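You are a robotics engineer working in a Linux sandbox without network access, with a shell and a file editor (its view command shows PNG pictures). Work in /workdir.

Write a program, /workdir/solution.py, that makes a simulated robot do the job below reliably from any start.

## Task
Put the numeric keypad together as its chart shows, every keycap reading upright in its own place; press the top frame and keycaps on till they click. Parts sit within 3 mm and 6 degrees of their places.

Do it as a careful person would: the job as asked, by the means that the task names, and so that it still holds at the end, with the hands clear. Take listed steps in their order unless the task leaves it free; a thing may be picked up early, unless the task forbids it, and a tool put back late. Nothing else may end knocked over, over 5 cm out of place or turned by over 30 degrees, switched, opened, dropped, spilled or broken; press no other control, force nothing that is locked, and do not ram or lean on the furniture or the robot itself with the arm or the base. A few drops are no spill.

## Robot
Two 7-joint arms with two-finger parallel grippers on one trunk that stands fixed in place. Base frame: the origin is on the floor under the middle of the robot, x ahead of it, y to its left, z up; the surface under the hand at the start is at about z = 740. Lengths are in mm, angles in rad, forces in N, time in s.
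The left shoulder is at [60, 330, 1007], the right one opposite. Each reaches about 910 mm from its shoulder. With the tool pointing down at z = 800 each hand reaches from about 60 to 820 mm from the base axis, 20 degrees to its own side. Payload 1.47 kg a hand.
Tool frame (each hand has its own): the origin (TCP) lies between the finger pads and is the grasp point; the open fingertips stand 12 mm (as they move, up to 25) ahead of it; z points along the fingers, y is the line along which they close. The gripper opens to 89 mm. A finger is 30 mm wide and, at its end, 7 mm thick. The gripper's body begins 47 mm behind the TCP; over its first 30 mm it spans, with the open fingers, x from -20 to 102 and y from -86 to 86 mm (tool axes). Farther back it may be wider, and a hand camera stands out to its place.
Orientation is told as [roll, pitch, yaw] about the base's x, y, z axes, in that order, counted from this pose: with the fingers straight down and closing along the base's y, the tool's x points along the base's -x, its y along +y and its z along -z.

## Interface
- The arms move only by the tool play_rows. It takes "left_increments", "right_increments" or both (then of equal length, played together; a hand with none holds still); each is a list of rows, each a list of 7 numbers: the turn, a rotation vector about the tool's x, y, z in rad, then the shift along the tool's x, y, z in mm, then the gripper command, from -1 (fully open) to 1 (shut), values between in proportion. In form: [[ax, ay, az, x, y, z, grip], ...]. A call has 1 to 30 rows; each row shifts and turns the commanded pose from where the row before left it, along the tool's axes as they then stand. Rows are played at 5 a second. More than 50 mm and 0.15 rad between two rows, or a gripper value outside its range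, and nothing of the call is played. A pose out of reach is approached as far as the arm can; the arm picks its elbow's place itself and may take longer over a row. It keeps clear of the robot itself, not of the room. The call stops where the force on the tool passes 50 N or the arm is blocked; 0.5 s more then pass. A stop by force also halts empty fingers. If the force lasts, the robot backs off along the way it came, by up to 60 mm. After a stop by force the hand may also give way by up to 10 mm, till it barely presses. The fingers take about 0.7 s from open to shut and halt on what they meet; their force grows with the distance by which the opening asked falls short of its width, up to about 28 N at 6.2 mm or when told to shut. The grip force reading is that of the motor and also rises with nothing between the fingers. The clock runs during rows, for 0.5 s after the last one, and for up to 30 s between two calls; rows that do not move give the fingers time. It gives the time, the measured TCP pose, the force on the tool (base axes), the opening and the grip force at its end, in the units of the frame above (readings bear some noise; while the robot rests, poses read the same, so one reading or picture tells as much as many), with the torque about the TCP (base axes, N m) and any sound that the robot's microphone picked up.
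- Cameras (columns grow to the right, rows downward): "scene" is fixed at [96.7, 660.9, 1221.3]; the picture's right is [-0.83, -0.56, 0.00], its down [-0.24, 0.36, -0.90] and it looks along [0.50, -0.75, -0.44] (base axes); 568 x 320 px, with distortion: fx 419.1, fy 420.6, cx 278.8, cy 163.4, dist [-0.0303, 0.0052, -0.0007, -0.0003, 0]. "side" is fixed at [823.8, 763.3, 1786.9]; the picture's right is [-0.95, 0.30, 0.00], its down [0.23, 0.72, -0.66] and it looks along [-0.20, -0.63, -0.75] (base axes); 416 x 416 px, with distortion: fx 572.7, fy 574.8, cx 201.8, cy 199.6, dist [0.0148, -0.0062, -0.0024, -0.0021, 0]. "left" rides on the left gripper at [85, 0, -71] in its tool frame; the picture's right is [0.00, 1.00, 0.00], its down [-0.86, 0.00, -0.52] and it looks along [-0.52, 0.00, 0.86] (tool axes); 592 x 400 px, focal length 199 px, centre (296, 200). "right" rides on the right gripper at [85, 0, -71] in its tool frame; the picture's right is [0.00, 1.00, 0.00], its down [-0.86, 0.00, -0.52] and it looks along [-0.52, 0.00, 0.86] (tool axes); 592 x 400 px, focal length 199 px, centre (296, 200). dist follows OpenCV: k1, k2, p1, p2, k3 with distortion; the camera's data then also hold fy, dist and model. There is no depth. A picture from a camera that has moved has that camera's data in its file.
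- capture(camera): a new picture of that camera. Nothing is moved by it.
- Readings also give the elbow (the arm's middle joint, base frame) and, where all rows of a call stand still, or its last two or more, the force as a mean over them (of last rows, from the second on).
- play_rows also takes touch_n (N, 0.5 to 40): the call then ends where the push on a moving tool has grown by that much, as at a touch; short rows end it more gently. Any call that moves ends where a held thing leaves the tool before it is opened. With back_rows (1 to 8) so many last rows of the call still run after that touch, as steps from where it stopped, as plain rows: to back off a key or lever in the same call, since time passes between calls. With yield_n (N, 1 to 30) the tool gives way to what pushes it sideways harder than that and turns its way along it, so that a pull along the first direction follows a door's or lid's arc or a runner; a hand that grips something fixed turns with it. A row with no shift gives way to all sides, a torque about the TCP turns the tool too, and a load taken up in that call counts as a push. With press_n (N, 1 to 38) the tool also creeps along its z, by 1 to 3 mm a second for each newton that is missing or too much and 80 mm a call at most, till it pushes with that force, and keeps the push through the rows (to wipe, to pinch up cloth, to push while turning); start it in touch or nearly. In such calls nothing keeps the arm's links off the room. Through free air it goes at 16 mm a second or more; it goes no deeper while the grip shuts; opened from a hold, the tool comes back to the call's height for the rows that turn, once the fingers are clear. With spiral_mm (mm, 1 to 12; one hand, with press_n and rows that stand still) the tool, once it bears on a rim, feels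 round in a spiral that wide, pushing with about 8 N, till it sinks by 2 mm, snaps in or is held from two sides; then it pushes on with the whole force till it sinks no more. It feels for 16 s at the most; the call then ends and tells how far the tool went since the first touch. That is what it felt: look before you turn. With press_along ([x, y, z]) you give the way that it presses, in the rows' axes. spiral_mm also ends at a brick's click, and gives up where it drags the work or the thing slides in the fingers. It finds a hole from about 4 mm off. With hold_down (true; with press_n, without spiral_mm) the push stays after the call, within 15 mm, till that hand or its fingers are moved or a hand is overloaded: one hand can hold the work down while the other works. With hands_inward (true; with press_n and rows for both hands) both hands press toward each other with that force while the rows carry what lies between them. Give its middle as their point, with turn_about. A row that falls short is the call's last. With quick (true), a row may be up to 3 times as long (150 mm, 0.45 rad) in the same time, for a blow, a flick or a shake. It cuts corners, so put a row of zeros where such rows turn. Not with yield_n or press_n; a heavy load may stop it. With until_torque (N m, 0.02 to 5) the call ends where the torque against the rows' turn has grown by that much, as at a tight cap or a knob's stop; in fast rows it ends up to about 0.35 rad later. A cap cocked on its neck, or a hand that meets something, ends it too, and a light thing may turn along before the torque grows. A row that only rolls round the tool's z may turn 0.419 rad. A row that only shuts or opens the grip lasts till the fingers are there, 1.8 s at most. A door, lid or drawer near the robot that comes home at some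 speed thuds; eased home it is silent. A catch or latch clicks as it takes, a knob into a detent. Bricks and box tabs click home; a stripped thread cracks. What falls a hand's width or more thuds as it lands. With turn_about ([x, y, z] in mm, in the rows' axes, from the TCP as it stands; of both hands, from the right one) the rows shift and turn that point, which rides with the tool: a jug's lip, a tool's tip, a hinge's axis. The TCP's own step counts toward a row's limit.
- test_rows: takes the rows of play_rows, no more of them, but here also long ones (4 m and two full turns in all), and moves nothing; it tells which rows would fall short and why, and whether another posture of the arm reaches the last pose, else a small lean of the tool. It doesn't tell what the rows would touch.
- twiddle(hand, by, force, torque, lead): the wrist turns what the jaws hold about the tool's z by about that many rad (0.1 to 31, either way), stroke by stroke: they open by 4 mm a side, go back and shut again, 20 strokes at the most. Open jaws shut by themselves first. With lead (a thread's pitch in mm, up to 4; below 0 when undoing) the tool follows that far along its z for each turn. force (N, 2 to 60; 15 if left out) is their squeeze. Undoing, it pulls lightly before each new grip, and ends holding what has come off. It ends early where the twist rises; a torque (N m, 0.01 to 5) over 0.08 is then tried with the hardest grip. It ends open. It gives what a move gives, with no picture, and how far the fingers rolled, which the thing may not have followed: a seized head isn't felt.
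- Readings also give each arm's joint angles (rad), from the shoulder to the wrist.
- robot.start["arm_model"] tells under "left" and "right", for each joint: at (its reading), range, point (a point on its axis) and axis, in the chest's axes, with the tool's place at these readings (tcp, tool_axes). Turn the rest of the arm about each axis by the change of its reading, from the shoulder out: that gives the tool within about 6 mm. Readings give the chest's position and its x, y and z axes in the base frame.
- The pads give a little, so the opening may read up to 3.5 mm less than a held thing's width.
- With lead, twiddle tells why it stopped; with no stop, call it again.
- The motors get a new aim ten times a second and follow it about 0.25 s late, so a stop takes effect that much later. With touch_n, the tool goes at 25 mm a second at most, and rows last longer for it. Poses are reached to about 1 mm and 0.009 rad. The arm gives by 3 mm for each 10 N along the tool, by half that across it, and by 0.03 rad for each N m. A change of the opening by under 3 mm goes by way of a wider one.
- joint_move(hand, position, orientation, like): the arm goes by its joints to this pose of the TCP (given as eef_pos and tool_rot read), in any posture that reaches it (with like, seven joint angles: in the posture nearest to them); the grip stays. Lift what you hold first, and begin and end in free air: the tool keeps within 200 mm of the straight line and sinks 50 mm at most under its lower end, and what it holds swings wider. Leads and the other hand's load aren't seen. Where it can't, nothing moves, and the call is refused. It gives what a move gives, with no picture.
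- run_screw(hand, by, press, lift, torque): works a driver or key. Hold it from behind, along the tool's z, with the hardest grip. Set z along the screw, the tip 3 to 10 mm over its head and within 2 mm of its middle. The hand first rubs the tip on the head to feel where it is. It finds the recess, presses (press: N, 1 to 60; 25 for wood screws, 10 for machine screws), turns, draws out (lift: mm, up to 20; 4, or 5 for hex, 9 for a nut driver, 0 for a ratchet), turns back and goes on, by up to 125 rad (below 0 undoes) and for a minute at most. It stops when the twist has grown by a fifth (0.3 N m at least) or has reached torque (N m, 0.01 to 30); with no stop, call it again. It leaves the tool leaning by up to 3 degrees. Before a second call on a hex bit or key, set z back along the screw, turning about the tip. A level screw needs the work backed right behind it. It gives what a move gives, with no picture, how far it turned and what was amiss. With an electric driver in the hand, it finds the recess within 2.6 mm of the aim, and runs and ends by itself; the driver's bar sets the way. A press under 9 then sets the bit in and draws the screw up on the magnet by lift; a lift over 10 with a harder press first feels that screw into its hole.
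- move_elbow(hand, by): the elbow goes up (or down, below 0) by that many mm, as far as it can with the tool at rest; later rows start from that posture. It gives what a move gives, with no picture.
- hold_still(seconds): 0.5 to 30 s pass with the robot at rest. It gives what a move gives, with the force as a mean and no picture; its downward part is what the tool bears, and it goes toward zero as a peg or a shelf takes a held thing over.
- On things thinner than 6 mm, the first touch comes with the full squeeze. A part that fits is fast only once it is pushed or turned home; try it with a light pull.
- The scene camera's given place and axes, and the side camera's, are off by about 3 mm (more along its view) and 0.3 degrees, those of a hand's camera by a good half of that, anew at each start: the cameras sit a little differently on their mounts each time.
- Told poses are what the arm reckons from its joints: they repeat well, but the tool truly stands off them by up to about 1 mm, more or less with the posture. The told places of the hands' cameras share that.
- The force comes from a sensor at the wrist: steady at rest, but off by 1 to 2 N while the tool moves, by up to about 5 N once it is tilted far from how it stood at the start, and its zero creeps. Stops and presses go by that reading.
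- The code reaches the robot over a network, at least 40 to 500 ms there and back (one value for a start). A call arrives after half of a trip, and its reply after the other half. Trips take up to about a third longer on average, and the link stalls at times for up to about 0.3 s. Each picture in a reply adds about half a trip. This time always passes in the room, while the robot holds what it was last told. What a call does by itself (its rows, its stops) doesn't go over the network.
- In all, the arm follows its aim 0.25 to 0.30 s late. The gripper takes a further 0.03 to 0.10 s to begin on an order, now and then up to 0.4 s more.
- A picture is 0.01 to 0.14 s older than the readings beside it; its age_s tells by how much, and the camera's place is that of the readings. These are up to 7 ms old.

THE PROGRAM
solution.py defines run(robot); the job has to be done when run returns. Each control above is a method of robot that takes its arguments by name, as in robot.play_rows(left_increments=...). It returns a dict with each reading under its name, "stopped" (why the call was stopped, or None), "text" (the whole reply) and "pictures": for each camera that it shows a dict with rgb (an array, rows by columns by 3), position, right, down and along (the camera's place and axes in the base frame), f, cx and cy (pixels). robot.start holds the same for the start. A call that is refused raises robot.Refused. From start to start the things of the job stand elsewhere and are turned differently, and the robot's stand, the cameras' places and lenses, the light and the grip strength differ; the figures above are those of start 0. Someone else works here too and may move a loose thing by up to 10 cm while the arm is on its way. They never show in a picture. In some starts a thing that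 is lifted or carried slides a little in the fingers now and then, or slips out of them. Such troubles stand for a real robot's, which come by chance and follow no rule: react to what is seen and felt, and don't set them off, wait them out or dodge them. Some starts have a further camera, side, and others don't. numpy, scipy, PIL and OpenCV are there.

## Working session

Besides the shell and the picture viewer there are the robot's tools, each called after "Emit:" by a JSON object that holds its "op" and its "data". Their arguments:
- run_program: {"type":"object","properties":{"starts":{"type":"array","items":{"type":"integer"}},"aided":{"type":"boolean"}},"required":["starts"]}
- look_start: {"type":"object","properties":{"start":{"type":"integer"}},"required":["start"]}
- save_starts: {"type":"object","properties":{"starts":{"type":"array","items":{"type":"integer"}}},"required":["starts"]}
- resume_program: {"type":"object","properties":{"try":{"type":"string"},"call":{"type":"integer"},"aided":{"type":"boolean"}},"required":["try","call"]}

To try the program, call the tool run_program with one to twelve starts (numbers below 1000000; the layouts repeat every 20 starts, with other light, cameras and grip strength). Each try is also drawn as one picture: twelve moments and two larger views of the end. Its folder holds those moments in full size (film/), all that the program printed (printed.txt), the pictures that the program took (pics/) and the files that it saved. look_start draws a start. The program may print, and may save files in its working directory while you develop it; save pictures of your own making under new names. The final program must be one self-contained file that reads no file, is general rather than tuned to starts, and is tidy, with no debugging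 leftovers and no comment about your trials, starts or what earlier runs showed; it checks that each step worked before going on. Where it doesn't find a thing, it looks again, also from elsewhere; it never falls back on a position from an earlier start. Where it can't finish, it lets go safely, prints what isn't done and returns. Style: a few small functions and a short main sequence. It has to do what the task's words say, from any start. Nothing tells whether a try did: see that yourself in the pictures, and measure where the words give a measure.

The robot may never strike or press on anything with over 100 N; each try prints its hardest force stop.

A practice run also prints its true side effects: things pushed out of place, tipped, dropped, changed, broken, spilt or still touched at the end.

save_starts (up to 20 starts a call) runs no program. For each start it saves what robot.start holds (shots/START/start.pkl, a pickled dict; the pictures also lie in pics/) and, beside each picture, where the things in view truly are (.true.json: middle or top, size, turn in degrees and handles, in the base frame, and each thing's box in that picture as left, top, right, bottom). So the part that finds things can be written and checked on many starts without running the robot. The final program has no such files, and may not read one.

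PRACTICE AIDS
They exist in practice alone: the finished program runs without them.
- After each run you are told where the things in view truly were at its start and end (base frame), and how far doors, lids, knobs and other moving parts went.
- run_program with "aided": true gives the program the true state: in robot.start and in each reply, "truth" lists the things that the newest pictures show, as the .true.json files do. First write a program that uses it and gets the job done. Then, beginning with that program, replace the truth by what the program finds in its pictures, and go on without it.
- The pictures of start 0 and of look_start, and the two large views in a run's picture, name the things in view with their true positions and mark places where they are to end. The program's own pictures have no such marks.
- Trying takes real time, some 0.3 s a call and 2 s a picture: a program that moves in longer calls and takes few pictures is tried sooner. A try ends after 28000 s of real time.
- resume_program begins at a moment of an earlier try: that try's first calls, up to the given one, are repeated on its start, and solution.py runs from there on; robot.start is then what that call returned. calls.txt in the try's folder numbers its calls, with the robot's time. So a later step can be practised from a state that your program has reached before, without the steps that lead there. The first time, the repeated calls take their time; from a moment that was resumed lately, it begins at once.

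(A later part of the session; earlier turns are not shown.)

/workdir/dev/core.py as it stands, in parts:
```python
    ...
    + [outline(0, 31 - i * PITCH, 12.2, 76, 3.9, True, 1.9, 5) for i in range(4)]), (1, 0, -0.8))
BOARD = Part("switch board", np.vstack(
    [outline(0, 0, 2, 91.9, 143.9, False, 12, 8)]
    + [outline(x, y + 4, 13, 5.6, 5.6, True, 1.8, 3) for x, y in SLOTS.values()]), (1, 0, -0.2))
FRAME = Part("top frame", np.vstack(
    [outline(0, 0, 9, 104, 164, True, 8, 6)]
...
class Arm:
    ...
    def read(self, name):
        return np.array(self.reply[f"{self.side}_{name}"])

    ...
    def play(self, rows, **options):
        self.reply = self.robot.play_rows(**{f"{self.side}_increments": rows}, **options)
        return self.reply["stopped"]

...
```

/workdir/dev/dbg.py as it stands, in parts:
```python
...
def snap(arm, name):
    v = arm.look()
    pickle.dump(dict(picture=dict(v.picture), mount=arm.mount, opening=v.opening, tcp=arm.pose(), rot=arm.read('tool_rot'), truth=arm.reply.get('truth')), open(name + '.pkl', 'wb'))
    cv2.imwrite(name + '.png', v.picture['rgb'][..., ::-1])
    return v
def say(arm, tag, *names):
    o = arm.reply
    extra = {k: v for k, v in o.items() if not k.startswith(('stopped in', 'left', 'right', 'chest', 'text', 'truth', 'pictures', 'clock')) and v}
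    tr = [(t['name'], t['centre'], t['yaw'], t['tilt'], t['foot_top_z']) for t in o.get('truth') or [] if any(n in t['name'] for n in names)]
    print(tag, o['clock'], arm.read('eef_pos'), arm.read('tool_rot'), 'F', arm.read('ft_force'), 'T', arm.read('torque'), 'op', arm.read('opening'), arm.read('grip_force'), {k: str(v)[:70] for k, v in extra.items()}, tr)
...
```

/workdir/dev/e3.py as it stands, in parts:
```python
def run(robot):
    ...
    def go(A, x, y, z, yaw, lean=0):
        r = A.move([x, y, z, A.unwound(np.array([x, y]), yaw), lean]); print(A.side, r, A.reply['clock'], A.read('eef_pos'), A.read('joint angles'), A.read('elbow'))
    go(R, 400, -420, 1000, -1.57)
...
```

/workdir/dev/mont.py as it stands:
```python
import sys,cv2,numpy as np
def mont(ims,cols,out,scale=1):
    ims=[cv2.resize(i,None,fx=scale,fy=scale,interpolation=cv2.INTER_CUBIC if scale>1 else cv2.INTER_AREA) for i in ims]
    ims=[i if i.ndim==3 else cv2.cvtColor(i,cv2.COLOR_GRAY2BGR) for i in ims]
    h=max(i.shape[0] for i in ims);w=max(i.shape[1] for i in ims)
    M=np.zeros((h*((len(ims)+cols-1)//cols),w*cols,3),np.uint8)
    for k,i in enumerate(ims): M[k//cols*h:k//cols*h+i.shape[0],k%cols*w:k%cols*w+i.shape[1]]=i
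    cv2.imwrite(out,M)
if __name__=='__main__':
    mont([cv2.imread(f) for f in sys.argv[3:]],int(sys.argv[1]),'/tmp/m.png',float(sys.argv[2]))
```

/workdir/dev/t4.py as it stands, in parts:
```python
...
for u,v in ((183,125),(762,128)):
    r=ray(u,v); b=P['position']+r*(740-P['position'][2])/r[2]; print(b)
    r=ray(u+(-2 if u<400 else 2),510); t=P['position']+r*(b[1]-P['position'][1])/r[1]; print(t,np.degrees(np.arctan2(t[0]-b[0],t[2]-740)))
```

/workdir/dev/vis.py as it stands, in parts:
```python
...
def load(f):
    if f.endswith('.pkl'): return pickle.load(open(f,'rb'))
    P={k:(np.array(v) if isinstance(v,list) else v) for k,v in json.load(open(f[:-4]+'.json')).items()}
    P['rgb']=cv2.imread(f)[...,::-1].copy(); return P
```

View /tmp/m.png

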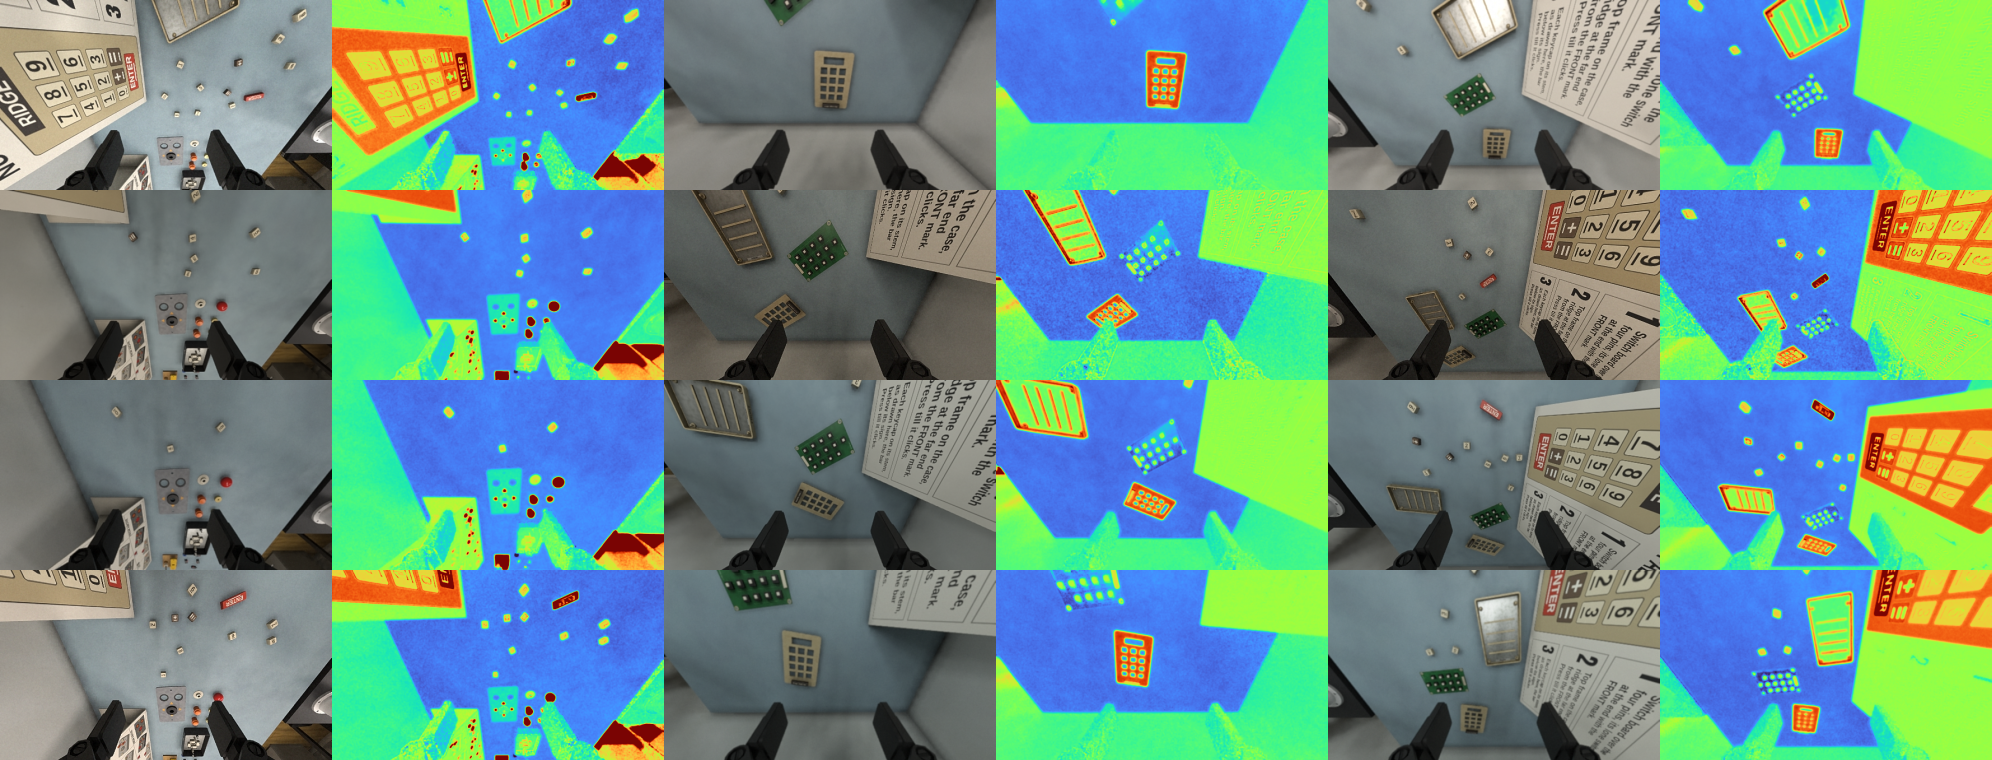

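```bash
cd /workdir/dev; cat > main.py <<'E'
"""Assemble the numeric keypad: the switch board, then the top frame, then the keycaps.

The hand cameras map the table and measure each part, and the right hand fits it. A part that
this hand cannot take straight to its place is first set down on a free spot by the nearer hand.
A pose is [x, y, z, yaw, pitch, roll]. A part's pose is that of the middle of its foot, with its
y axis pointing from the FRONT end to the ridge end.
"""
from collections import namedtuple
from functools import cache
from itertools import product

import cv2
import numpy as np
from scipy import ndimage
from scipy.optimize import least_squares
from scipy.spatial.transform import Rotation

TABLE = 740.0
CARRY = 40.0        # height of a carried part's foot over the table
CHART_SLOPE = 0.55  # the chart leans back by so many mm for each mm of height
DOWN = np.diag([-1.0, 1.0, -1.0])
UP = np.array([0.0, 0.0, 1.0, 0.0, 0.0, 0.0])
SHOULDER = {"left": np.array([60.0, 330.0, 1007.0]), "right": np.array([60.0, -330.0, 1007.0])}

# ---------------------------------------------------------------- the parts

CHART = ["789", "456", "123", "0+=", ["ENTER"]]
SLOTS = {sign: (26.0 * column - 13.0 * (len(row) - 1), 44.0 - 26.0 * line)
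         for line, row in enumerate(CHART) for column, sign in enumerate(row)}

# The print on each keycap, as strokes: thickness, then x, y, x, y, ... in mm.
BAR = [1.1, -3.0, -4.85, 3.0, -4.85]
STROKES = {
    "0": [BAR, [1.3, 0, 5.1, 1.5, 4.5, 2.1, 2.7, 2.1, 0.1, 1.5, -1.7, 0, -2.3, -1.5, -1.7, -2.1, 0.1,
                -2.1, 2.7, -1.5, 4.5, 0, 5.1]],
    "1": [BAR, [1.3, -2.0, 3.9, 0.3, 5.2, 0.4, -2.2], [1.2, -2.0, -2.2, 2.5, -2.2]],
    "2": [BAR, [1.3, -2.1, 3.8, -1.4, 4.9, 0, 5.2, 1.5, 4.8, 2.1, 3.5, 1.5, 2, -1.5, -0.7, -2.2, -2.2, 2.3, -2.2]],
    "3": [BAR, [1.3, -2.1, 3.9, -1.3, 4.9, 0, 5.2, 1.5, 4.8, 2, 3.5, 1.4, 2.2, -0.4, 1.65, 1.5, 1.2,
                2.2, -0.3, 1.6, -1.8, 0, -2.2, -1.5, -1.9, -2.2, -0.9]],
    "4": [BAR, [1.3, 1.5, -2.2, 1.5, 5.2, 1.0, 5.2, -2.5, -0.4, 2.7, -0.4]],
    "5": [BAR, [1.3, 1.9, 5.1, -1.8, 5.1, -2.1, 1.9, 0, 2.2, 1.5, 1.8, 2.2, 0.1, 1.5, -1.8, 0, -2.2,
                -1.5, -1.9, -2.3, -1]],
    "6": [BAR, [1.3, 2, 4.2, 1.2, 5, 0, 5.2, -1.5, 4.3, -2.1, 2, -2, -0.4, -1.3, -1.8, 0, -2.2,
                1.5, -1.8, 2.2, 0, 1.5, 1.7, 0, 2.1, -2, 1]],
    "7": [BAR, [1.3, -2.2, 5.2, 2.3, 5.2, 0.4, 2, -0.5, -0.3, -0.7, -2.2]],
    "8": [BAR, [1.3, 0, 1.65, 1.5, 2.2, 2, 3.5, 1.4, 4.8, 0, 5.2, -1.4, 4.8, -2, 3.5, -1.5, 2.2, 1.6, 1.1,
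                2.2, -0.4, 1.5, -1.9, 0, -2.3, -1.5, -1.9, -2.2, -0.4, -1.6, 1.1, 0, 1.65]],
    "9": [BAR, [1.3, -2, -1.3, -1.2, -2.1, 0, -2.3, 1.5, -1.4, 2.1, 0.9, 2, 3.3, 1.3, 4.7, 0, 5.1,
                -1.5, 4.7, -2.2, 2.9, -1.5, 1.2, 0, 0.8, 2, 1.9]],
    "+": [[1.2, -3.1, -5.2, 3.1, -5.2], [1.9, -3.1, 1.8, 3.1, 1.8], [1.9, 0, -1.3, 0, 4.9]],
    "=": [[1.2, -3.1, -4.9, 3.1, -4.9], [2.0, -3.4, 0.4, 3.4, 0.4], [2.0, -3.4, 4.9, 3.4, 4.9]],
    "ENTER": [[1.5, -13.2, -4.9, 13.2, -4.9], [1.6, -10.2, -1.8, -10.2, 5, -5, -1.8, -5, 5],
              [1.6, -12.8, 5, -17.9, 5, -17.9, 1.7, -13.2, 1.7, -17.9, 1.7, -17.9, -1.7, -12.6, -1.7],
              [1.6, 9.9, 4.9, 4.9, 4.9, 4.9, 1.6, 9.6, 1.6, 4.9, 1.6, 4.9, -1.8, 10.2, -1.8],
              [1.6, -2.5, 4.9, 2.8, 4.9, 0.2, 4.9, 0.2, -1.8],
              [1.6, 12.6, -1.9, 12.6, 4.8, 17, 4.7, 18.2, 3, 17, 1.3, 13, 1.2, 16, 1.2, 18.3, -2]],
}

# faces: level rectangles (x, y, z, width, length, lighter than their surroundings), outermost first
# mix: the weights of red, green and blue that show their edges
# tints: how much warmer and greener than the table the outermost face and the other ones are
# grips: (quarter turns of the hand, width between the jaws); hold: where the fingertips go
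# seat: the part's place in the case; clicks: whether it has to be pressed home
Part = namedtuple("Part", "name size faces mix tints grips hold seat clicks",
                  defaults=[None] * 5 + [(0, 0, 0), False])
RIM = Part("case rim", (104, 164, 18), ((0, 0, 18, 104, 164, True), (0, 0, 18, 98.2, 158.4, False)), (1, 0, -0.8))
CASE = RIM._replace(name="case", tints=((0.4, 0), (0.25, 0)),
                    faces=RIM.faces + tuple((0, y, 12.2, 76, 3.9, True) for y in (31, 5, -21, -47)))
BOARD = Part("switch board", (92, 144, 13),
             ((0, 0, 2, 91.9, 143.9, False), *((x, y + 4, 13, 5.6, 5.6, True) for x, y in SLOTS.values())),
             (1, 0, -0.2), ((0.05, 0.3), (0.25, 0)), [(1, 66), (3, 66), (0, 66), (2, 66)], (0, -4, 3.3), (0, -4, 12))
FRAME = Part("top frame", (104, 164, 20),
             ((0, 0, 8.3, 104, 164, True),
              *((x, y, 8.3, 55.5 if sign == "ENTER" else 19, 19, False) for sign, (x, y) in SLOTS.items())),
             (1, 0, -0.2), ((0.48, 0), (0.15, 0)), [(0, 14), (2, 14), (1, 56), (3, 56)], (0, 71, 10.5), (0, 0, 15), True)
KEYCAPS = {sign: Part(sign, (length, 18, 12), grips=[(0, 17), (2, 17), (1, length - 1), (3, length - 1)],
                      hold=(0, 0, 5.3), seat=(*slot, 21), clicks=True)
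           for sign, slot in SLOTS.items() for length in [54 if sign == "ENTER" else 18]}


class Setback(Exception):
    """A step did not work; the caller looks again and repeats it."""


# ---------------------------------------------------------------- geometry

def wrap(angle):
    return (angle + np.pi) % (2 * np.pi) - np.pi


def level(x, y, z=TABLE, yaw=0.0):
    return np.array([x, y, z, yaw, 0.0, 0.0])


def rotation(pose):
    return Rotation.from_euler("ZYX", pose[3:])


def placed(pose, points):
    """Points given in a pose's own axes, in the base frame."""
    return np.asarray(points, float) @ rotation(pose).as_matrix().T + pose[:3]


def carried(pose, start, end):
    """Where `pose` ends up if it rides along with a thing that goes from `start` to `end`."""
    turn = rotation(end) * rotation(start).inv()
    return np.r_[end[:3] + turn.apply(pose[:3] - start[:3]), (turn * rotation(pose)).as_euler("ZYX")]


def lattice(xs, ys, z):
    return np.stack(np.meshgrid(xs, ys, [z], indexing="ij"), -1)[:, :, 0]


def corners(size):
    return np.array(list(product((-0.5, 0.5), (-0.5, 0.5), (0, 1)))) * size


def finger_length(opening):
    """How far the fingertips stand ahead of the TCP."""
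    return np.interp(opening, [18, 30, 45, 66, 76, 89], [24.9, 24.6, 23.5, 19.7, 16.9, 12.1])


def grasp_pose(part, pose, grip, lean=0.0):
    """The tool pose that brings the lowest bit of the fingertips to the part's holding point."""
    quarters, width = grip
    tool = np.r_[placed(pose, part.hold), pose[3] + quarters * np.pi / 2, lean, 0.0]
    if lean:
        tool[2] -= 2.5 * (part.name in KEYCAPS)
    tool[:3] = placed(tool, [9 * np.sign(lean) * -1, 0, finger_length(width)])
    return tool


# ---------------------------------------------------------------- seeing

class View:
    """A picture from a hand camera, with what hides the table in it masked out."""

    def __init__(self, picture, mount, tool, opening):
        self.picture, self.rgb = picture, np.float32(picture["rgb"])
        self.remount(mount)
        self.clear = np.ones(self.rgb.shape[:2], np.float32)
        self.clear[335:] = 0
        for side, (low, high, thick) in product((-1, 1), [(-finger_length(opening), 32, 12), (18, 50, 70)]):
            across = side * (opening / 2 + np.array([0, thick]))
            self.hide(placed(tool, list(product((-17, 17), across, (low, high)))))
        logs = np.log(cv2.GaussianBlur(self.rgb, (0, 0), 1.0) + 8)
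        tints = logs @ np.float32([[1, -0.5], [0, 1], [-1, -0.5]])
        seen = tints[self.clear > 0]
        bluest = seen[seen[:, 0] < np.percentile(seen[:, 0], 10) + 0.05]
        self.tints = tints - np.median(bluest, axis=0)

    def remount(self, mount):
        """Correct the told camera place by a shift and a turn in the camera's own axes."""
        told = np.array([self.picture[axis] for axis in ("right", "down", "along")])
        self.axes = Rotation.from_rotvec(mount[3:]).as_matrix() @ told
        self.origin = self.picture["position"] + mount[:3] @ told

    def project(self, points):
        ahead = (points - self.origin) @ self.axes.T
        middle = np.array([self.picture["cx"], self.picture["cy"]]) - 0.5
        return ahead[..., :2] / np.maximum(ahead[..., 2:], 5) * self.picture["f"] + middle

    def hide(self, points):
        hull = cv2.convexHull(np.int32(self.project(points)))
        cv2.fillConvexPoly(self.clear, hull, 0)
        cv2.polylines(self.clear, [hull], True, 0, 5)

    def sample(self, image, points):
        return cv2.remap(image, np.float32(self.project(points)), None, cv2.INTER_LINEAR)

    def grey(self, mix, blur):
        return cv2.GaussianBlur(self.rgb @ np.float32(mix), (0, 0), blur)


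@cache
def edge_points(faces):
    """Points along the edges of the faces, and their normals, which point to the darker side."""
    rows = []
    for (x, y, z, *size, light), axis, side in product(faces, (0, 1), (-1, 1)):
        half = size[1 - axis] / 2 - np.clip(size[1 - axis] / 6, 1.8, 6)
        out, along = np.eye(3)[axis] * side, np.eye(3)[1 - axis]
        rows += [[np.array([x, y, z]) + out * size[axis] / 2 + along * step, out if light else -out]
                 for step in np.linspace(-half, half, int(half / 2) + 2)]
    return np.moveaxis(rows, 1, 0)


def fit_edges(view, part, guess, slack, reaches=(5, 3, 2, 2)):
    """Move a pose till the part's edges lie on the picture's; also give the share that then do."""
    points, normals = edge_points(part.faces)
    grey, pose = view.grey(part.mix, 0.7), guess
    for reach in reaches:
        at = view.project(placed(pose, points))
        along = view.project(placed(pose, points + 0.1 * np.cross(normals, UP[:3]))) - at
        across = along[:, ::-1] * [1, -1] / (np.linalg.norm(along, axis=1, keepdims=True) + 1e-9)
        steps = np.arange(-reach - 0.6, reach + 0.61, 0.2)
        lines = np.float32(at[:, None] + across[:, None] * steps[:, None])
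        shades = cv2.remap(grey, lines, None, cv2.INTER_CUBIC)
        drops = shades[:, :-6] - shades[:, 6:]
        seen = cv2.remap(view.clear, lines, None, cv2.INTER_NEAREST).all(1)
        found, edge = seen & (drops.max(1) > 2.5), at + across * steps[drops.argmax(1) + 3, None]

        def misses(trial):
            return ((view.project(placed(trial, points)) - edge) * across).sum(1)

        def errors(trial):
            miss = misses(trial)[found] * 5 / reach
            return np.r_[np.sign(miss) * np.sqrt(np.log1p(miss ** 2)), (trial - guess) / slack]
        pose = least_squares(errors, pose, x_scale=slack, max_nfev=10).x
    hits = found & (abs(misses(pose)) < 1)
    return pose, min(hits[way].sum() / max(seen[way].sum(), 8) for way in (normals[:, 0] != 0, normals[:, 1] != 0))


def locate_part(view, part, guess):
    """Search round a rough pose of the case, board or frame, either way round, and fit the best."""
    points, normals = edge_points(part.faces)
    grey, fits = view.grey(part.mix, 1.2), []
    shifts = lattice(np.arange(-14, 15, 2), np.arange(-14, 15, 2), 0).reshape(-1, 1, 3)
    for flip in (0, np.pi):
        trials = []
        for turn in np.arange(-0.12, 0.13, 0.03):
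            pose = guess + [0, 0, 0, flip + turn, 0, 0]
            light, dark = (placed(pose, points + side * normals) + shifts for side in (-1.2, 1.2))
            seen = view.sample(view.clear, light) * view.sample(view.clear, dark)
            votes = (np.tanh((view.sample(grey, light) - view.sample(grey, dark)) / 10) * seen).sum(1)
            trials.append((pose + np.r_[shifts[votes.argmax(), 0], 0, 0, 0], votes.max()))
        fits.append(fit_edges(view, part, best(trials)[0], (5, 5, 5, 0.1, 0.1, 0.1), (7, 5, 3, 2, 2)))
    return best(fits)


def best(scored):
    return max(scored, key=lambda entry: entry[-1])


@cache
def printed(sign):
    """Points on a keycap's top, half a mm apart, and how light its print makes them."""
    half = 22 if sign == "ENTER" else 6
    points = lattice(np.arange(-half, half + 0.1, 0.5), np.arange(-6.5, 6.6, 0.5), 12)
    canvas = np.zeros((200, 600), np.float32)
    for thickness, *path in STROKES[sign]:
        line = np.rint(np.reshape(path, (-1, 2)) * 10 + [300, 100]).astype(np.int32)
        cv2.polylines(canvas, [line], False, -1 if sign.isdigit() else 1, round(thickness * 10))
    canvas = cv2.GaussianBlur(canvas, (0, 0), 5)
    return points, cv2.remap(canvas, np.float32(points[..., :2] * 10 + [300, 100]), None, cv2.INTER_LINEAR)


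def fit_print(view, sign, guess):
    """Shift and turn a keycap's pose till its print matches the picture; also give the correlation."""
    points, shades = printed(sign)
    grey = np.float64(view.grey((0.2, 0.6, 0.2), 0.5))
    slopes = np.linalg.qr(points.reshape(-1, 3))[0]

    def pattern(values):
        values = values.ravel() - slopes @ (values.ravel() @ slopes)
        return values / (np.linalg.norm(values) + 1e-6)

    def moved(by):
        return guess + [by[0], by[1], 0, by[2] / 10, 0, 0]

    def errors(by):
        pixels = view.project(placed(moved(by), points.reshape(-1, 3)))
        return pattern(ndimage.map_coordinates(grey, pixels.T[::-1], order=1)) - pattern(shades)
    result = least_squares(errors, np.zeros(3), max_nfev=15)
    return moved(result.x), 1 - result.cost


def read_keycap(view, spot):
    """The sign, pose and correlation of the print that shows best within 2 cm of a spot."""
    area = lattice(np.arange(-42, 42.1, 0.5), np.arange(-26.5, 26.6, 0.5), 12)
    grey, trials = view.grey((0.2, 0.6, 0.2), 0.5), []
    for yaw in np.radians(np.arange(0, 360, 6)):
        pose = level(*spot[:3], yaw)
        patch = view.sample(grey, placed(pose, area))
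        for sign in STROKES:
            match = cv2.matchTemplate(patch if sign == "ENTER" else patch[32:-32], printed(sign)[1], cv2.TM_CCOEFF_NORMED)
            _, score, _, (column, row) = cv2.minMaxLoc(match)
            trials.append((sign, level(*placed(pose, [row / 2 - 20, column / 2 - 20, 0]), yaw), score))
    trials.sort(key=lambda trial: -trial[-1])
    return best([(sign, *fit_print(view, sign, pose)) for sign, pose, _ in trials[:12]])


def solve_mount(views, poses):
    """How the camera sits on the hand, from the case as seen from several sides, and the misfit in mm."""
    box = corners(CASE.size)
    sights = [(placed(pose, box) - view.origin) @ view.axes.T for view, pose in zip(views, poses)]

    def errors(unknown):
        case = placed(level(*unknown[6:8], TABLE, unknown[8]), box)
        for view in views:
            view.remount(unknown[:6])
        gaps = [sight @ view.axes + view.origin - case for view, sight in zip(views, sights)]
        return np.r_[unknown[:6] / [5, 5, 8, 0.006, 0.006, 0.006], np.ravel(gaps)]
    result = least_squares(errors, np.r_[np.zeros(6), poses[0][[0, 1, 3]]], x_scale="jac")
    return result.x[:6], level(*result.x[6:8], TABLE, result.x[8]), result.fun[6:].std()


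class TableMap:
    """The table from above in cells of 2 mm: what lies on it, and where the chart and walls stand."""
    CELLS = lattice(np.arange(200, 940, 2.0), np.arange(-860, 440, 2.0), TABLE)

    def __init__(self, views):
        layers = []
        for view in views:
            rays = self.CELLS - view.origin
            seen = (view.sample(view.clear, self.CELLS) > 0.99) & (np.linalg.norm(rays, axis=2) < -2 * rays[..., 2])
            layers.append(np.where(seen[..., None], view.sample(view.tints, self.CELLS), 9))
        tints = np.min(layers, axis=0)
        self.busy, self.seen = tints.max(2) > 0.1, tints[..., 0] < 9
        self.tints = np.float32(np.where(self.seen[..., None], tints, 0))
        self.tall = ndimage.grey_opening(self.busy, 100, mode="nearest")
        self.gap = 2 * (ndimage.distance_transform_edt(~self.tall) - ndimage.distance_transform_edt(self.tall))

    def clearance(self, points):
        """How far the nearest of these points is from the chart and the walls."""
        cells = (points - self.CELLS[0, 0]) / 2
        cells[:, 0] -= CHART_SLOPE * cells[:, 2]
        return ndimage.map_coordinates(self.gap, cells.T[:2], order=1, mode="nearest").min()

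    def rough_pose(self, part):
        """Where the colours of the case, board or frame match best."""
        around, trials = lattice(np.arange(-104, 105, 2), np.arange(-104, 105, 2), 0), []
        for yaw in np.radians(np.arange(0, 360, 5)):
            own = placed(level(0, 0, 0, -yaw), around)[..., :2]
            template = np.zeros(own.shape, np.float32)
            for index, (x, y, _, width, length, _) in enumerate(part.faces):
                template[(abs(own - [x, y]) < [width / 2, length / 2]).all(2)] = part.tints[index > 0]
            inside = np.float32((abs(own) < np.array(part.size[:2]) / 2 + 10).all(2))
            misfit = (template ** 2).sum() + cv2.filter2D((self.tints ** 2).sum(2) + np.float32(self.tall), -1, inside)
            misfit -= 2 * sum(cv2.filter2D(self.tints[..., i], -1, template[..., i]) for i in (0, 1))
            trials.append((level(*self.CELLS.reshape(-1, 3)[misfit.argmin()], yaw), -misfit.min()))
        return best(trials)[0]

    def small_things(self):
        """The middles of all patches of about a keycap's size."""
        things = self.busy & self.seen
        labels, count = ndimage.label(ndimage.grey_opening(things & ~ndimage.grey_opening(things, 17), 5))
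        return [self.CELLS[labels == label].mean(0) for label in range(1, count + 1) if (labels == label).sum() < 500]

    def claim_spot(self, part, near, sides):
        """A free spot for the part within easy reach of the given arms; it then counts as taken."""
        radius = np.hypot(*part.size[:2]) / 2
        merit = np.minimum(2 * ndimage.distance_transform_edt(~self.busy), radius + 35)
        merit -= 0.02 * np.linalg.norm(self.CELLS - near[:3], axis=2)
        for side in sides:
            distance = np.linalg.norm((self.CELLS - SHOULDER[side])[..., :2], axis=2)
            merit[(abs(distance - 500) > 150) | (self.CELLS[..., 0] < 250 + radius) | (self.gap < 140)] = -np.inf
        spot = self.CELLS.reshape(-1, 3)[merit.argmax()]
        self.busy |= np.linalg.norm(self.CELLS - spot, axis=2) < radius
        return spot


# ---------------------------------------------------------------- moving

class Arm:
    """One arm. `aim` is its commanded pose, with the yaw counted on along the wrist's range."""

    def __init__(self, robot, side):
        self.robot, self.side, self.reply = robot, side, robot.start
        self.mount, self.grip, self.clicked = np.zeros(6), -1.0, False
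        self.outward = 1 if side == "left" else -1
        self.aim = level(*self.read("eef_pos"))
        self.aim[3] = self.bearing(self.aim) + np.pi + self.outward * self.read("joint angles")[6]
        self.aim = self.pose()

    def read(self, name):
        return np.array(self.reply[f"{self.side}_{name}"])

    def pose(self):
        roll, pitch, yaw = self.read("tool_rot")
        return np.r_[self.read("eef_pos"), self.aim[3] + wrap(yaw - self.aim[3]), pitch, roll]

    def bearing(self, pose):
        x, y, _ = pose[:3] - SHOULDER[self.side]
        return np.arctan2(y, x)

    def wound(self, pose):
        """The same pose, with its yaw in the one turn that the wrist has."""
        return np.r_[pose[:3], self.bearing(pose) + (pose[3] - self.bearing(pose)) % (2 * np.pi), pose[4:]]

    def strain(self, pose, table, opening=30):
        """0 for an easy pose, more near the limits of the arm or the room, infinite beyond them."""
        x, y, z = rotation(pose).inv().apply(SHOULDER[self.side] - pose[:3])
        spare = 645 - np.hypot(np.hypot(x, y) - 76, z - 247)
        gap = table.clearance(placed(pose, hand_outline(opening)))
        if spare < 0 or gap < 3:
            return np.inf
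        twist = abs(wrap(pose[3] - self.bearing(pose)))
        return 10 * sum(max(0, 1 - value / easy) for value, easy in ((spare, 15), (gap, 25), (twist, 0.5)))

    def play(self, rows, **options):
        self.reply = self.robot.play_rows(**{f"{self.side}_increments": rows}, **options)
        self.clicked |= any(sound in str(self.reply.get("heard")) for sound in ("snap", "click"))
        return self.reply["stopped"]

    def move(self, goal, step=40.0, **options):
        """Go straight to a pose; give the reason if the move was stopped."""
        change = goal - self.aim
        count = int(max(np.linalg.norm(change[:3]) / step, np.linalg.norm(change[3:]) / 0.14)) + 1
        path, rows = np.linspace(self.aim, goal, count + 1), []
        for here, there in zip(path, path[1:]):
            back = rotation(here).inv()
            turn, shift = (back * rotation(there)).as_rotvec(), back.apply((there - here)[:3])
            rows.append(np.r_[DOWN @ turn, DOWN @ shift, self.grip].tolist())
        for first in range(0, count, 20):
            self.aim = path[min(first + 20, count)]
            if self.play(rows[first:first + 20], **options):
                self.aim = self.pose()
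                return self.reply["stopped"]
        return None

    def go(self, goal, step=40.0, **options):
        if self.move(goal, step, **options):
            raise Setback(self.reply["stopped"])

    def travel(self, goal, table):
        """Go to a pose, by way of the table's middle as far as the hand needs that to turn."""
        start, goal = self.aim, self.wound(goal)
        routes = []
        for pull in (0, 0.2, 0.4, 0.6):
            detour = [np.r_[end[:2] + pull * ([450, 200 * self.outward] - end[:2]), end[2:]] for end in (start, goal)]
            stops = [start, *detour, goal] if pull else [start, goal]
            poses = np.vstack([np.linspace(here, there, 20) for here, there in zip(stops, stops[1:])])
            gap = min(table.clearance(placed(pose, hand_outline(self.read("opening")))) for pose in poses)
            routes.append((stops[1:], min(gap, 20) - 5 * pull))
        for stop in best(routes)[0]:
            self.go(stop)

    def lower(self, goal, force):
        """Go down to a pose, making up on the way for what the arm stands off its aim."""
        goal = np.r_[goal[:3], self.aim[3] + wrap(goal[3] - self.aim[3]), goal[4:]]
        stopped = self.move(goal + 12 * UP, 4, touch_n=force)
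        if not stopped:
            self.aim += 0.8 * (self.pose() - self.aim)
            stopped = self.move(goal + 10 * UP, 1, touch_n=force) or self.move(goal, 1.5, touch_n=force)
        return stopped

    def rise(self, by=None):
        self.move(self.aim + UP * (by or max(TABLE + 72 - self.aim[2], 1)), 12)

    def jaws(self, opening):
        self.grip = float(np.clip(1 - 2 * opening / 89, -1, 1))
        self.play([[0, 0, 0, 0, 0, 0, self.grip]])
        return self.read("opening")

    def park(self):
        rest = self.wound(level(380, 400 * self.outward, 980, self.outward * np.pi / 2))
        if np.linalg.norm(rest - self.aim) > 10:
            self.move(np.r_[self.aim[:2] + 0.3 * (rest - self.aim)[:2], max(self.aim[2], 920), self.aim[3:]])
            self.move(rest)

    def look(self):
        self.play([[0, 0, 0, 0, 0, 0, self.grip]])
        picture = self.robot.capture(camera=self.side)["pictures"][self.side]
        return View(picture, self.mount, self.pose(), self.read("opening"))


def hand_outline(opening):
    """The outermost points of the fingers, knuckles, camera and body, in the axes of a tool pose."""
    half = opening / 2
    return np.array([*product((-15, 15), (-half - 7, half + 7), [-20]), *product((-20, 20), (-half - 42, half + 42), [45]),
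                     *product([-103], (-22, 22), [50]), *product((-30, 30), (-50, 50), [75]), (64, 0, 90)])


# ---------------------------------------------------------------- the job

class Job:
    def __init__(self, robot):
        self.left, self.right = Arm(robot, "left"), Arm(robot, "right")
        self.table, self.case, self.done, self.surveys = None, None, [], 0

    def use(self, arm):
        (self.left if arm is self.right else self.right).park()
        return arm

    def seat(self, part):
        return level(*placed(self.case, part.seat), self.case[3])

    def survey(self, skip_keypad=False):
        """Map the table anew, each time from slightly different places."""
        x, views = (580, 640, 500)[self.surveys % 3], []
        self.surveys += 1
        for arm, y, lean in ((self.left, 230, 0), (self.right, -420, -0.3), (self.right, -300, 0), (self.right, -60, 0)):
            self.use(arm).go(arm.wound(np.array([x, y, 1000, arm.outward * np.pi / 2, lean, 0])))
            views.append(arm.look())
            if skip_keypad:
                views[-1].hide(placed(self.case, corners((104, 164, 26))))
        self.table = TableMap(views)

    def look_at(self, arm, spot, ahead, yaw=None):
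        """Take a close picture with the spot so far behind the fingers, turned as near to `yaw` as is easy."""
        wish, options = arm.aim[3] if yaw is None else yaw, []
        for turn, lean, short in product(np.radians(np.arange(0, 360, 15)), (0, 0.5), (0, 25, 50)):
            tool = np.r_[spot[:2], TABLE + 74 + 20 * lean, wish + turn, lean, 0]
            tool[:2] += (ahead - 70 * lean) * np.array([np.cos(tool[3]), np.sin(tool[3])])
            tool[:2] -= short * np.array([np.cos(arm.bearing(spot)), np.sin(arm.bearing(spot))])
            options.append((tool, -arm.strain(tool, self.table) - abs(arm.wound(tool)[3] - wish) - 16 * lean - short / 8))
        tool, merit = best(options)
        if merit == -np.inf:
            raise Setback("no room to look at a part")
        if abs(arm.read("opening") - 27) > 4:
            arm.jaws(27)
        self.use(arm).travel(tool, self.table)
        return arm.look()

    def find(self, part, guess=None, yaw=None):
        """Measure the pose of the case, board or frame from close by."""
        if guess is None:
            guess = self.table.rough_pose(part) + UP * part.seat[2] * (part in self.done)
        view = self.look_at(self.right, guess, 45, yaw)
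        pose, score = locate_part(view, part, guess)
        if score < 0.5:
            raise Setback(f"the {part.name} is not where it seemed to be")
        return pose, view

    def calibrate(self):
        """Find the case, and from three sides of it learn how the right camera sits on its mount."""
        sights, guess = [], self.table.rough_pose(CASE)
        for twist in (5.3, 3.14, 1.0):
            sights.append(self.find(CASE, guess, self.right.bearing(guess) + twist))
        poses, views = zip(*sights)
        mount, case, misfit = solve_mount(views, poses)
        if misfit > 0.45:
            raise Setback("the views of the case disagree")
        self.right.mount, self.case = mount, case

    def find_case(self):
        """Find the case again by the uppermost part that is in it."""
        part = FRAME if FRAME in self.done else BOARD if BOARD in self.done else CASE
        pose, _ = self.find(part)
        self.case = level(*placed(pose, -np.array(part.seat))[:2], TABLE, pose[3])

    def plan_grasp(self, arm, part, pose, view, to_seat):
        """The easiest tool pose and jaw width to take the part with, or None."""
        options = []
        for (rank, grip), lean in product(enumerate(part.grips), [0] if to_seat else [0, 0.3, 0.45, 0.6, 0.75, 0.9]):
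            tool, opening = grasp_pose(part, pose, grip, lean), grip[1] + 10
            cost = arm.strain(tool, self.table, opening) + arm.strain(tool + CARRY * UP, self.table, opening) / 4
            cost += 10 * lean + (rank // 2) * {FRAME.name: 30, BOARD.name: 4, "ENTER": 4}.get(part.name, 0)
            cost += 0.3 * abs(arm.wound(tool)[3] - arm.aim[3])
            if to_seat:
                end = grasp_pose(part, self.seat(part), grip)
                cost += arm.strain(end, self.table, opening) + 0.5 * abs(arm.wound(end)[3] - arm.wound(tool)[3])
            if part.name in KEYCAPS:
                beside = lattice(np.arange(-16, 17), np.outer([-1, 1], opening / 2 + np.arange(10)).ravel(), 0)
                crowded = (view.sample(view.tints, placed(level(*pose[:3], tool[3]), beside)).max(2) > 0.13).mean()
                cost += 300 * crowded
            options.append((tool, grip[1], -cost))
        tool, width, merit = best(options)
        return (tool, width) if merit > -np.inf else None

    def pick(self, arm, part, pose, tool, width):
        """Lift the part; give the tool's pose and the part's at the moment of the grip."""
        arm.jaws(width + 10)
        self.use(arm).travel(tool + CARRY * UP, self.table)
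        if arm.lower(tool, 5) and arm.aim[2] > tool[2] + 2:
            raise Setback(f"the fingers met something beside {part.name}")
        if abs(arm.jaws(width - 12) - width) > 3:
            raise Setback(f"the fingers missed {part.name}")
        tool = arm.pose()
        across = rotation(tool).apply([0, 1, 0])
        pose = np.r_[pose[:3] + across * (across @ (tool[:3] - placed(pose, part.hold))), pose[3:]]
        if part.name in KEYCAPS:
            pose[3] += wrap(4 * (tool[3] - pose[3])) / 4
        arm.go(arm.aim + CARRY * UP, 12)
        return tool, pose

    def set_down(self, arm, tool):
        """Put the held part on the table, with the tool at about this pose."""
        arm.travel(tool + CARRY * UP, self.table)
        arm.lower(tool - 3 * UP, 3)
        arm.jaws(arm.read("opening") + 10)
        arm.rise(CARRY + 2)

    def bring_near(self, arm, part, pose, view):
        """Move a part to a spot from which the right hand can take it to its place."""
        grasp = self.plan_grasp(arm, part, pose, view, False)
        if grasp is None:
            raise Setback(f"{part.name} is out of reach")
        tool, pose = self.pick(arm, part, pose, *grasp)
        spot = self.table.claim_spot(part, pose, {arm.side, "right"})
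        goal = level(*spot, pose[3] + arm.bearing(spot) - arm.bearing(pose))
        self.set_down(arm, carried(tool, pose, goal))
        return goal

    def check_over_seat(self, part, expected):
        """With the part held over its seat, measure both it and the case in one picture."""
        view = self.right.look()
        if part.name in KEYCAPS:
            held, score = fit_print(view, part.name, expected)
            steady = score > 0.5 and np.linalg.norm((held - expected)[:2]) < 1.6
            held = np.r_[(held + expected)[:3] / 2, expected[3:]]
        else:
            held, score = fit_edges(view, part, expected, (3, 3, 2, 0.05, 0.05, 0.05), (9, 6, 4, 2, 2))
            steady = score > 0.45 and abs(held[4:]).max() < 0.15
        view.hide(placed(held, corners((*part.size[:2], part.faces[0][2] if part.faces else part.size[2]))))
        for keycap in self.done[2:]:
            view.hide(placed(self.seat(keycap), corners(keycap.size)))
        below = FRAME if FRAME in self.done else RIM
        pose, score = fit_edges(view, below, self.seat(below), (1, 1, 0.1, 0.01, 0.001, 0.001), (4, 3, 2))
        self.case = level(*pose[:2], TABLE, pose[3]) if score > 0.4 else None
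        return held if steady and self.case is not None else None

    def insert(self, part, held):
        """Lower the held part into its seat and press it till it clicks; tell whether it is home."""
        arm, tool = self.right, carried(self.right.pose(), held, self.seat(part))
        arm.clicked = False
        arm.lower(tool - 2 * UP, 4)
        for force in (20, 30) if part.clicks else (6,):
            if not arm.clicked and arm.pose()[2] < tool[2] + 4:
                arm.move(arm.aim - 14 * UP, 1, touch_n=force)
        return arm.clicked if part.clicks else arm.pose()[2] < tool[2] + 1.5

    def fit(self, part, pose, grasp):
        """Take the part to its seat; if it does not go home, put it back where it lay."""
        arm = self.right
        tool, pose = self.pick(arm, part, pose, *grasp)
        over_seat = carried(tool, pose, np.r_[self.seat(part)[:2], TABLE + CARRY, self.case[3:]])
        arm.travel(over_seat, self.table)
        held = self.check_over_seat(part, carried(pose, tool, arm.pose()))
        if held is None or not self.insert(part, held):
            arm.rise(over_seat[2] - arm.aim[2] + 1)
            self.set_down(arm, tool)
            raise Setback(f"{part.name} did not go home")
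        self.done.append(part)
        arm.jaws(arm.read("opening") + (4 if part.name in KEYCAPS else 8))
        arm.rise(32)

    def fit_plate(self, part):
        pose, view = self.find(part)
        if self.plan_grasp(self.right, part, pose, view, True) is None:
            pose, view = self.find(part, self.bring_near(self.right, part, pose, view))
        grasp = self.plan_grasp(self.right, part, pose, view, True)
        if grasp is None:
            raise Setback("the case is out of reach")
        self.fit(part, pose, grasp)

    def handle_spot(self, spot):
        """Read what lies at a spot and fit it, or else bring it nearer and give its new place."""
        right, left = (np.linalg.norm((spot - SHOULDER[side])[:2]) for side in ("right", "left"))
        arm = self.right if right < max(712, left) else self.left
        view = self.look_at(arm, spot, 72)
        sign, pose, score = read_keycap(view, spot)
        part = KEYCAPS[sign]
        if score < 0.8 or part in self.done:
            return None
        grasp = self.plan_grasp(arm, part, pose, view, True) if arm is self.right else None
        return self.fit(part, pose, grasp) if grasp else self.bring_near(arm, part, pose, view)[:3]

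    def fit_keycaps(self):
        """Work through the small things on the map, the right hand's first."""
        spots = sorted(self.table.small_things(), key=lambda spot: np.linalg.norm(spot - SHOULDER["right"]))
        brought = []
        for spot in spots:
            if len(brought) < len(self.missing()) and self.case is not None:
                brought += [new for new in [self.attempt(self.handle_spot, spot)] if new is not None]
        for spot in brought:
            if self.case is not None:
                self.attempt(self.handle_spot, spot)

    def missing(self):
        return [part for part in (BOARD, FRAME, *KEYCAPS.values()) if part not in self.done]

    def attempt(self, step, *arguments):
        """Run a step; after a setback, let go and lift the hands."""
        try:
            return step(*arguments)
        except Setback as setback:
            print("setback:", setback)
            for arm in (self.left, self.right):
                if arm.aim[2] < 900:
                    arm.jaws(max(arm.read("opening") + 6, 27))
                    arm.rise()
            return None

    def work(self):
        """Look over the table and do all that is left to do."""
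        self.survey()
        if not self.right.mount.any():
            self.calibrate()
        elif self.case is None:
            self.find_case()
        for part in (BOARD, FRAME):
            if part not in self.done:
                self.fit_plate(part)
        self.fit_keycaps()


def run(robot):
    job = Job(robot)
    for _ in range(5):
        if job.missing():
            job.attempt(job.work)
    job.right.park()
    job.left.park()
    print("not done:" if job.missing() else "the keypad is together", ", ".join(part.name for part in job.missing()))
E
cat > wrap.py <<'E'


# ======== debug wrapper (development only)
import pickle, time, builtins
np.set_printoptions(precision=2, suppress=True, linewidth=200)
_log = open('log.txt', 'w')
_S = dict(n=0, truth={}, clock=0, calls=0)
_NAMES = dict(zip([*'0123456789+=', 'ENTER'], [n + ' keycap' for n in 'zero one two three four five six seven eight nine plus equals enter'.split()]))
def log(*a):
    builtins.print(f"[{_S['calls']} {_S['clock']:.0f}s]", *a, file=_log, flush=True)
def print(*a):
    log('PRINT', *a); builtins.print(f"[{_S['calls']}]", *[str(x)[:110] for x in a])
def _p(p): return 'None' if p is None else f"({p[0]:.1f},{p[1]:.1f},{p[2]:.1f}|" + ','.join(f'{np.degrees(wrap(a)):.1f}' for a in p[3:]) + ')'
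def _t(name):
    t = _S['truth'].get(_NAMES.get(name, 'keypad case' if 'case' in name else name))
    return f" TRUE {t['centre']} {t['yaw']} tilt {t['tilt']}" if t else ''
def _hook(owner, name, after):
    f = owner[name] if isinstance(owner, dict) else getattr(owner, name)
    def g(*a, **k):
        r = f(*a, **k); after(r, *a, **k); return r
    owner.__setitem__(name, g) if isinstance(owner, dict) else setattr(owner, name, g)
def _play(r, arm, rows, **k):
    o = arm.reply; _S['clock'] = o['clock']; _S['calls'] += 1
    for t in o.get('truth') or []:
        old = _S['truth'].get(t['name']); _S['truth'][t['name']] = t
        if old and np.linalg.norm(np.subtract(old['centre'], t['centre'])) > 3 and (arm.read('grip_force') < 3 or np.linalg.norm(arm.pose()[:3] - t['centre']) > 100):
            log('MOVED', t['name'], old['centre'], old['yaw'], '->', t['centre'], t['yaw'], t['tilt'], 'hand', _p(arm.pose()))
    extra = {k: v for k, v in o.items() if not k.startswith(('left', 'right', 'chest', 'text', 'truth', 'pictures', 'clock', 'stopped')) and v}
    if r or extra: log('  call', arm.side, k, _p(arm.pose()), 'F', arm.read('ft_force'), 'op', arm.read('opening'), arm.read('grip_force'), 'touch' if r and 'as was asked' in r else r, extra or '')
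    if arm.read('elbow')[2] < 1040: log('  low elbow', arm.side, arm.read('elbow'), arm.read('joint angles'))
_hook(Arm, 'play', _play)
def _look(v, arm):
    _S['n'] += 1; _S['calls'] += 1; v.n = _S['n']
    P = {k: x for k, x in v.picture.items() if k != 'rgb'}
    pickle.dump(dict(picture=P, mount=arm.mount, opening=arm.read('opening'), tool=arm.pose(), truth=dict(_S['truth']), side=arm.side), open(f'v{v.n:03}.pkl', 'wb'))
    cv2.imwrite(f'v{v.n:03}.png', v.picture['rgb'][..., ::-1])
_hook(Arm, 'look', _look)
G = globals()
_fits = []
def _rec(*a): _fits.append(a); pickle.dump(_fits, open('fits.pkl', 'wb'))
_hook(G, 'locate_part', lambda r, v, part, g: log('locate', v.n, part.name, _p(g), '->', _p(r[0]), f'{r[1]:.2f}', _t(part.name)))
_hook(G, 'read_keycap', lambda r, v, s, *a: (_rec('read', v.n, *r), log('read', v.n, s[:3], '->', r[0], _p(r[1]), f'{r[2]:.3f}', _t(r[0]))))
_hook(G, 'solve_mount', lambda r, *a: log('mount', r[0][:3], r[0][3:] * 1000, _p(r[1]), f'{r[2]:.2f}'))
import sys
def _from(n): return sys._getframe(3).f_code.co_name not in n
_hook(G, 'fit_print', lambda r, v, s, g, *a: _from(('read_keycap', '<listcomp>')) and (_rec('held', v.n, s, *r, g), log('  print', v.n, s, _p(g), 'off', (rotation(g) * rotation(r[0]).inv() * rotation(level(0, 0, 0, np.arctan2(v.axes[2, 1], v.axes[2, 0]))).inv()).apply((r[0] - g)[:3]), np.degrees((r[0] - g)[3:]), f'{r[1]:.2f}', _t(s))))
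_hook(G, 'fit_edges', lambda r, v, part, g, *a: _from(('locate_part',)) and (_rec('edges', v.n, part.name, *r, g), log('  edges', v.n, part.name, _p(r[0]), 'off', (r[0] - g)[:3], np.degrees((r[0] - g)[3:]), f'{r[1]:.2f}')))
_hook(Job, 'pick', lambda r, j, arm, part, *a: log('picked', arm.side, part.name, 'tool', _p(r[0]), 'op', arm.read('opening'), arm.read('grip_force'), _t(part.name)))
_hook(Job, 'insert', lambda r, j, part, held: log('insert', part.name, r, 'seat', _p(j.seat(part)), _t(part.name)))
_hook(Job, 'set_down', lambda r, j, arm, tool, *a: log('set_down', arm.side, _p(tool)))
def _survey(r, j, *a, **k):
    T = j.table; im = np.uint8(np.clip(np.dstack([T.tall * .3 + ~T.seen * .3, T.tints[..., 1] + T.busy * .15, T.tints[..., 0]]) * 400, 0, 255))
    sp = T.small_things()
    for s in sp: cv2.circle(im, (int((s[1] + 860) / 2), int((s[0] - 200) / 2)), 12, (255, 255, 255))
    cv2.imwrite(f'map{j.surveys}.png', im[::-1, ::-1]); log('survey', j.surveys, len(sp))
_hook(Job, 'survey', _survey)
_hook(Job, '__init__', lambda r, j, *a: _S.update(job=j))
_run = run
def run(robot):
    t0 = time.time(); c0 = time.process_time()
    _run(robot)
    log('real', time.time() - t0, 'cpu', time.process_time() - c0, 'pics', _S['n'])
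E
cat > dv.py <<'E'
import pickle,cv2,numpy as np,glob
from mont import mont
import main as M
np.set_printoptions(precision=3,suppress=True,linewidth=200)
def rd(run): return sorted(glob.glob(f'/workdir/runs/{run}'))[-1]
def loadv(run,n):
    f=f'{rd(run)}/v{n:03}'; d=pickle.load(open(f+'.pkl','rb')); d['picture']['rgb']=cv2.imread(f+'.png')[...,::-1].copy()
    v=M.View(d['picture'],d['mount'],d['tool'],d['opening']); v.d=d; return v
def top(v,pose,w,h,res,z=0):
    xs=(np.arange(int(w*res))+.5)/res-w/2; ys=h/2-(np.arange(int(h*res))+.5)/res
    X,Y=np.meshgrid(xs,ys)
    uv=v.project(M.placed(pose,np.stack([X,Y,np.full_like(X,z)],-1)))
    return np.clip(cv2.remap(v.rgb,np.float32(uv),None,cv2.INTER_CUBIC),0,255).astype(np.uint8)[...,::-1].copy()
NAMES = dict(zip([*'0123456789+=','ENTER'], [n + ' keycap' for n in 'zero one two three four five six seven eight nine plus equals enter'.split()]))
E
cat > t6.py <<'E'
from dv import *; import time
def old(f):
    d=pickle.load(open(f,'rb')); v=M.View(d['picture'],d['mount'],np.r_[d['tcp'],0],d['opening']); v.d=d; return v
for sg in '0123456789+=E':
    v=old(f'../runs/007_start0/k{sg}_0.pkl'); t=[t for t in v.d['truth'] if t['name']==NAMES[sg if sg!='E' else 'ENTER']][0]
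    t0=time.time(); s,p,c=M.read_keycap(v,np.array([t['centre'][0]+5,t['centre'][1]-6,740])); print(sg,s,p[:2]-t['centre'][:2],np.degrees(M.wrap(p[3]))-t['yaw'],c,time.time()-t0)
ims=[]
for d in sorted(glob.glob('../runs/008*')):
    vs=[old(f'{d}/s{k}.pkl') for k in range(6)]; t0=time.time(); T=M.TableMap(vs)
    for part,t in zip((M.CASE,M.BOARD,M.FRAME),vs[0].d['truth']):
        p=T.rough_pose(part); print(part.name,p[:2]-t['centre'][:2],np.degrees(M.wrap(p[3]-np.radians(t['yaw']))),time.time()-t0)
    im = np.uint8(np.clip(np.dstack([T.tall * .3 + ~T.seen * .3, T.tints[..., 1] + T.busy * .15, T.tints[..., 0]]) * 400, 0, 255))
    for s in T.small_things(): cv2.circle(im, (int((s[1] + 860) / 2), int((s[0] - 200) / 2)), 12, (255, 255, 255))
    ims.append(im[::-1,::-1])
mont(ims,2,'/tmp/m.png',1.2)
for n,part,g in (('cal0',M.CASE,M.level(578,-65,740,1.5)),('b0',M.BOARD,M.level(550,-222,740,-1.9)),('f0',M.FRAME,M.level(665,-408,740,-1.2))):
    t0=time.time(); print(M.locate_part(old(f'../runs/006_start0/{n}.pkl'),part,g),time.time()-t0)
E
python3 t6.py
```

```text
0 0 [1.719 2.293] -0.4158721419514677 0.9549686780375185 0.4932243824005127
1 1 [ 0.572 -0.29 ] -0.1432638854522139 0.9750846924646818 0.36556434631347656
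2 2 [ 0.712 -0.087] -0.6537062955215873 0.9788258291747851 0.24730706214904785
3 3 [ 0.229 -0.4  ] -0.3071388620477933 0.9755110579314121 0.24010920524597168
4 4 [0.384 0.142] -0.8353095964739756 0.9619394401755758 0.2524244785308838
5 5 [2.04  1.924] 0.5987892462772599 0.9544480426176171 0.2532691955566406
6 6 [1.84  1.841] 1.2617968278325264 0.9559813101333763 0.2570161819458008
7 7 [ 0.29  -0.099] -1.2362760917877722 0.9747860660101695 0.25567126274108887
8 8 [1.527 1.909] 1.2378459903697667 0.9535055263010388 0.2546696662902832
9 9 [1.914 1.672] 1.348507211057722 0.9572978367047119 0.2511594295501709
+ + [0.325 0.009] 0.1320391357170072 0.994234509024698 0.2483530044555664
= = [2.591 0.668] -0.1688014500623467 0.9874748173483561 0.3770880699157715
E ENTER [ 0.29  -0.196] -0.15731878974472124 0.9814771595737926 0.28943896293640137
case [ 2. -1.] -180.0 3.243039846420288
switch board [ 0. -1.] 0.0 6.388434410095215
top frame [ 3. -2.] -0.9999999999999887 9.609945297241211
case [-3. -1.] -0.9999999999999887 3.0814294815063477
switch board [1. 2.] 1.0000000000000142 6.257708311080933
top frame [ 0. -3.] 0.0 9.440447330474854
case [-3. -2.] 2.0000000000000027 2.9445877075195312
switch board [-1. -1.] 0.9999999999999887 5.773938417434692
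top frame [ 0. -7.] -0.9999999999999887 8.598947525024414
case [ 6. -7.] 2.0000000000000027 2.810779571533203
switch board [ 0. -1.] -0.9999999999999378 5.620622873306274
top frame [ 1. -4.] -0.9999999999999887 8.446598291397095
(array([572.353, -60.273, 737.344,   4.708,   0.002,  -0.002]), np.float64(0.9559748427672956)) 0.32465171813964844
(array([ 554.025, -228.755,  740.517,   -2.002,    0.002,    0.003]), np.float64(0.9)) 0.19705796241760254
(array([ 658.71 , -401.941,  740.089,    1.875,   -0.001,   -0.003]), np.float64(0.9278350515463918)) 0.31801772117614746
```

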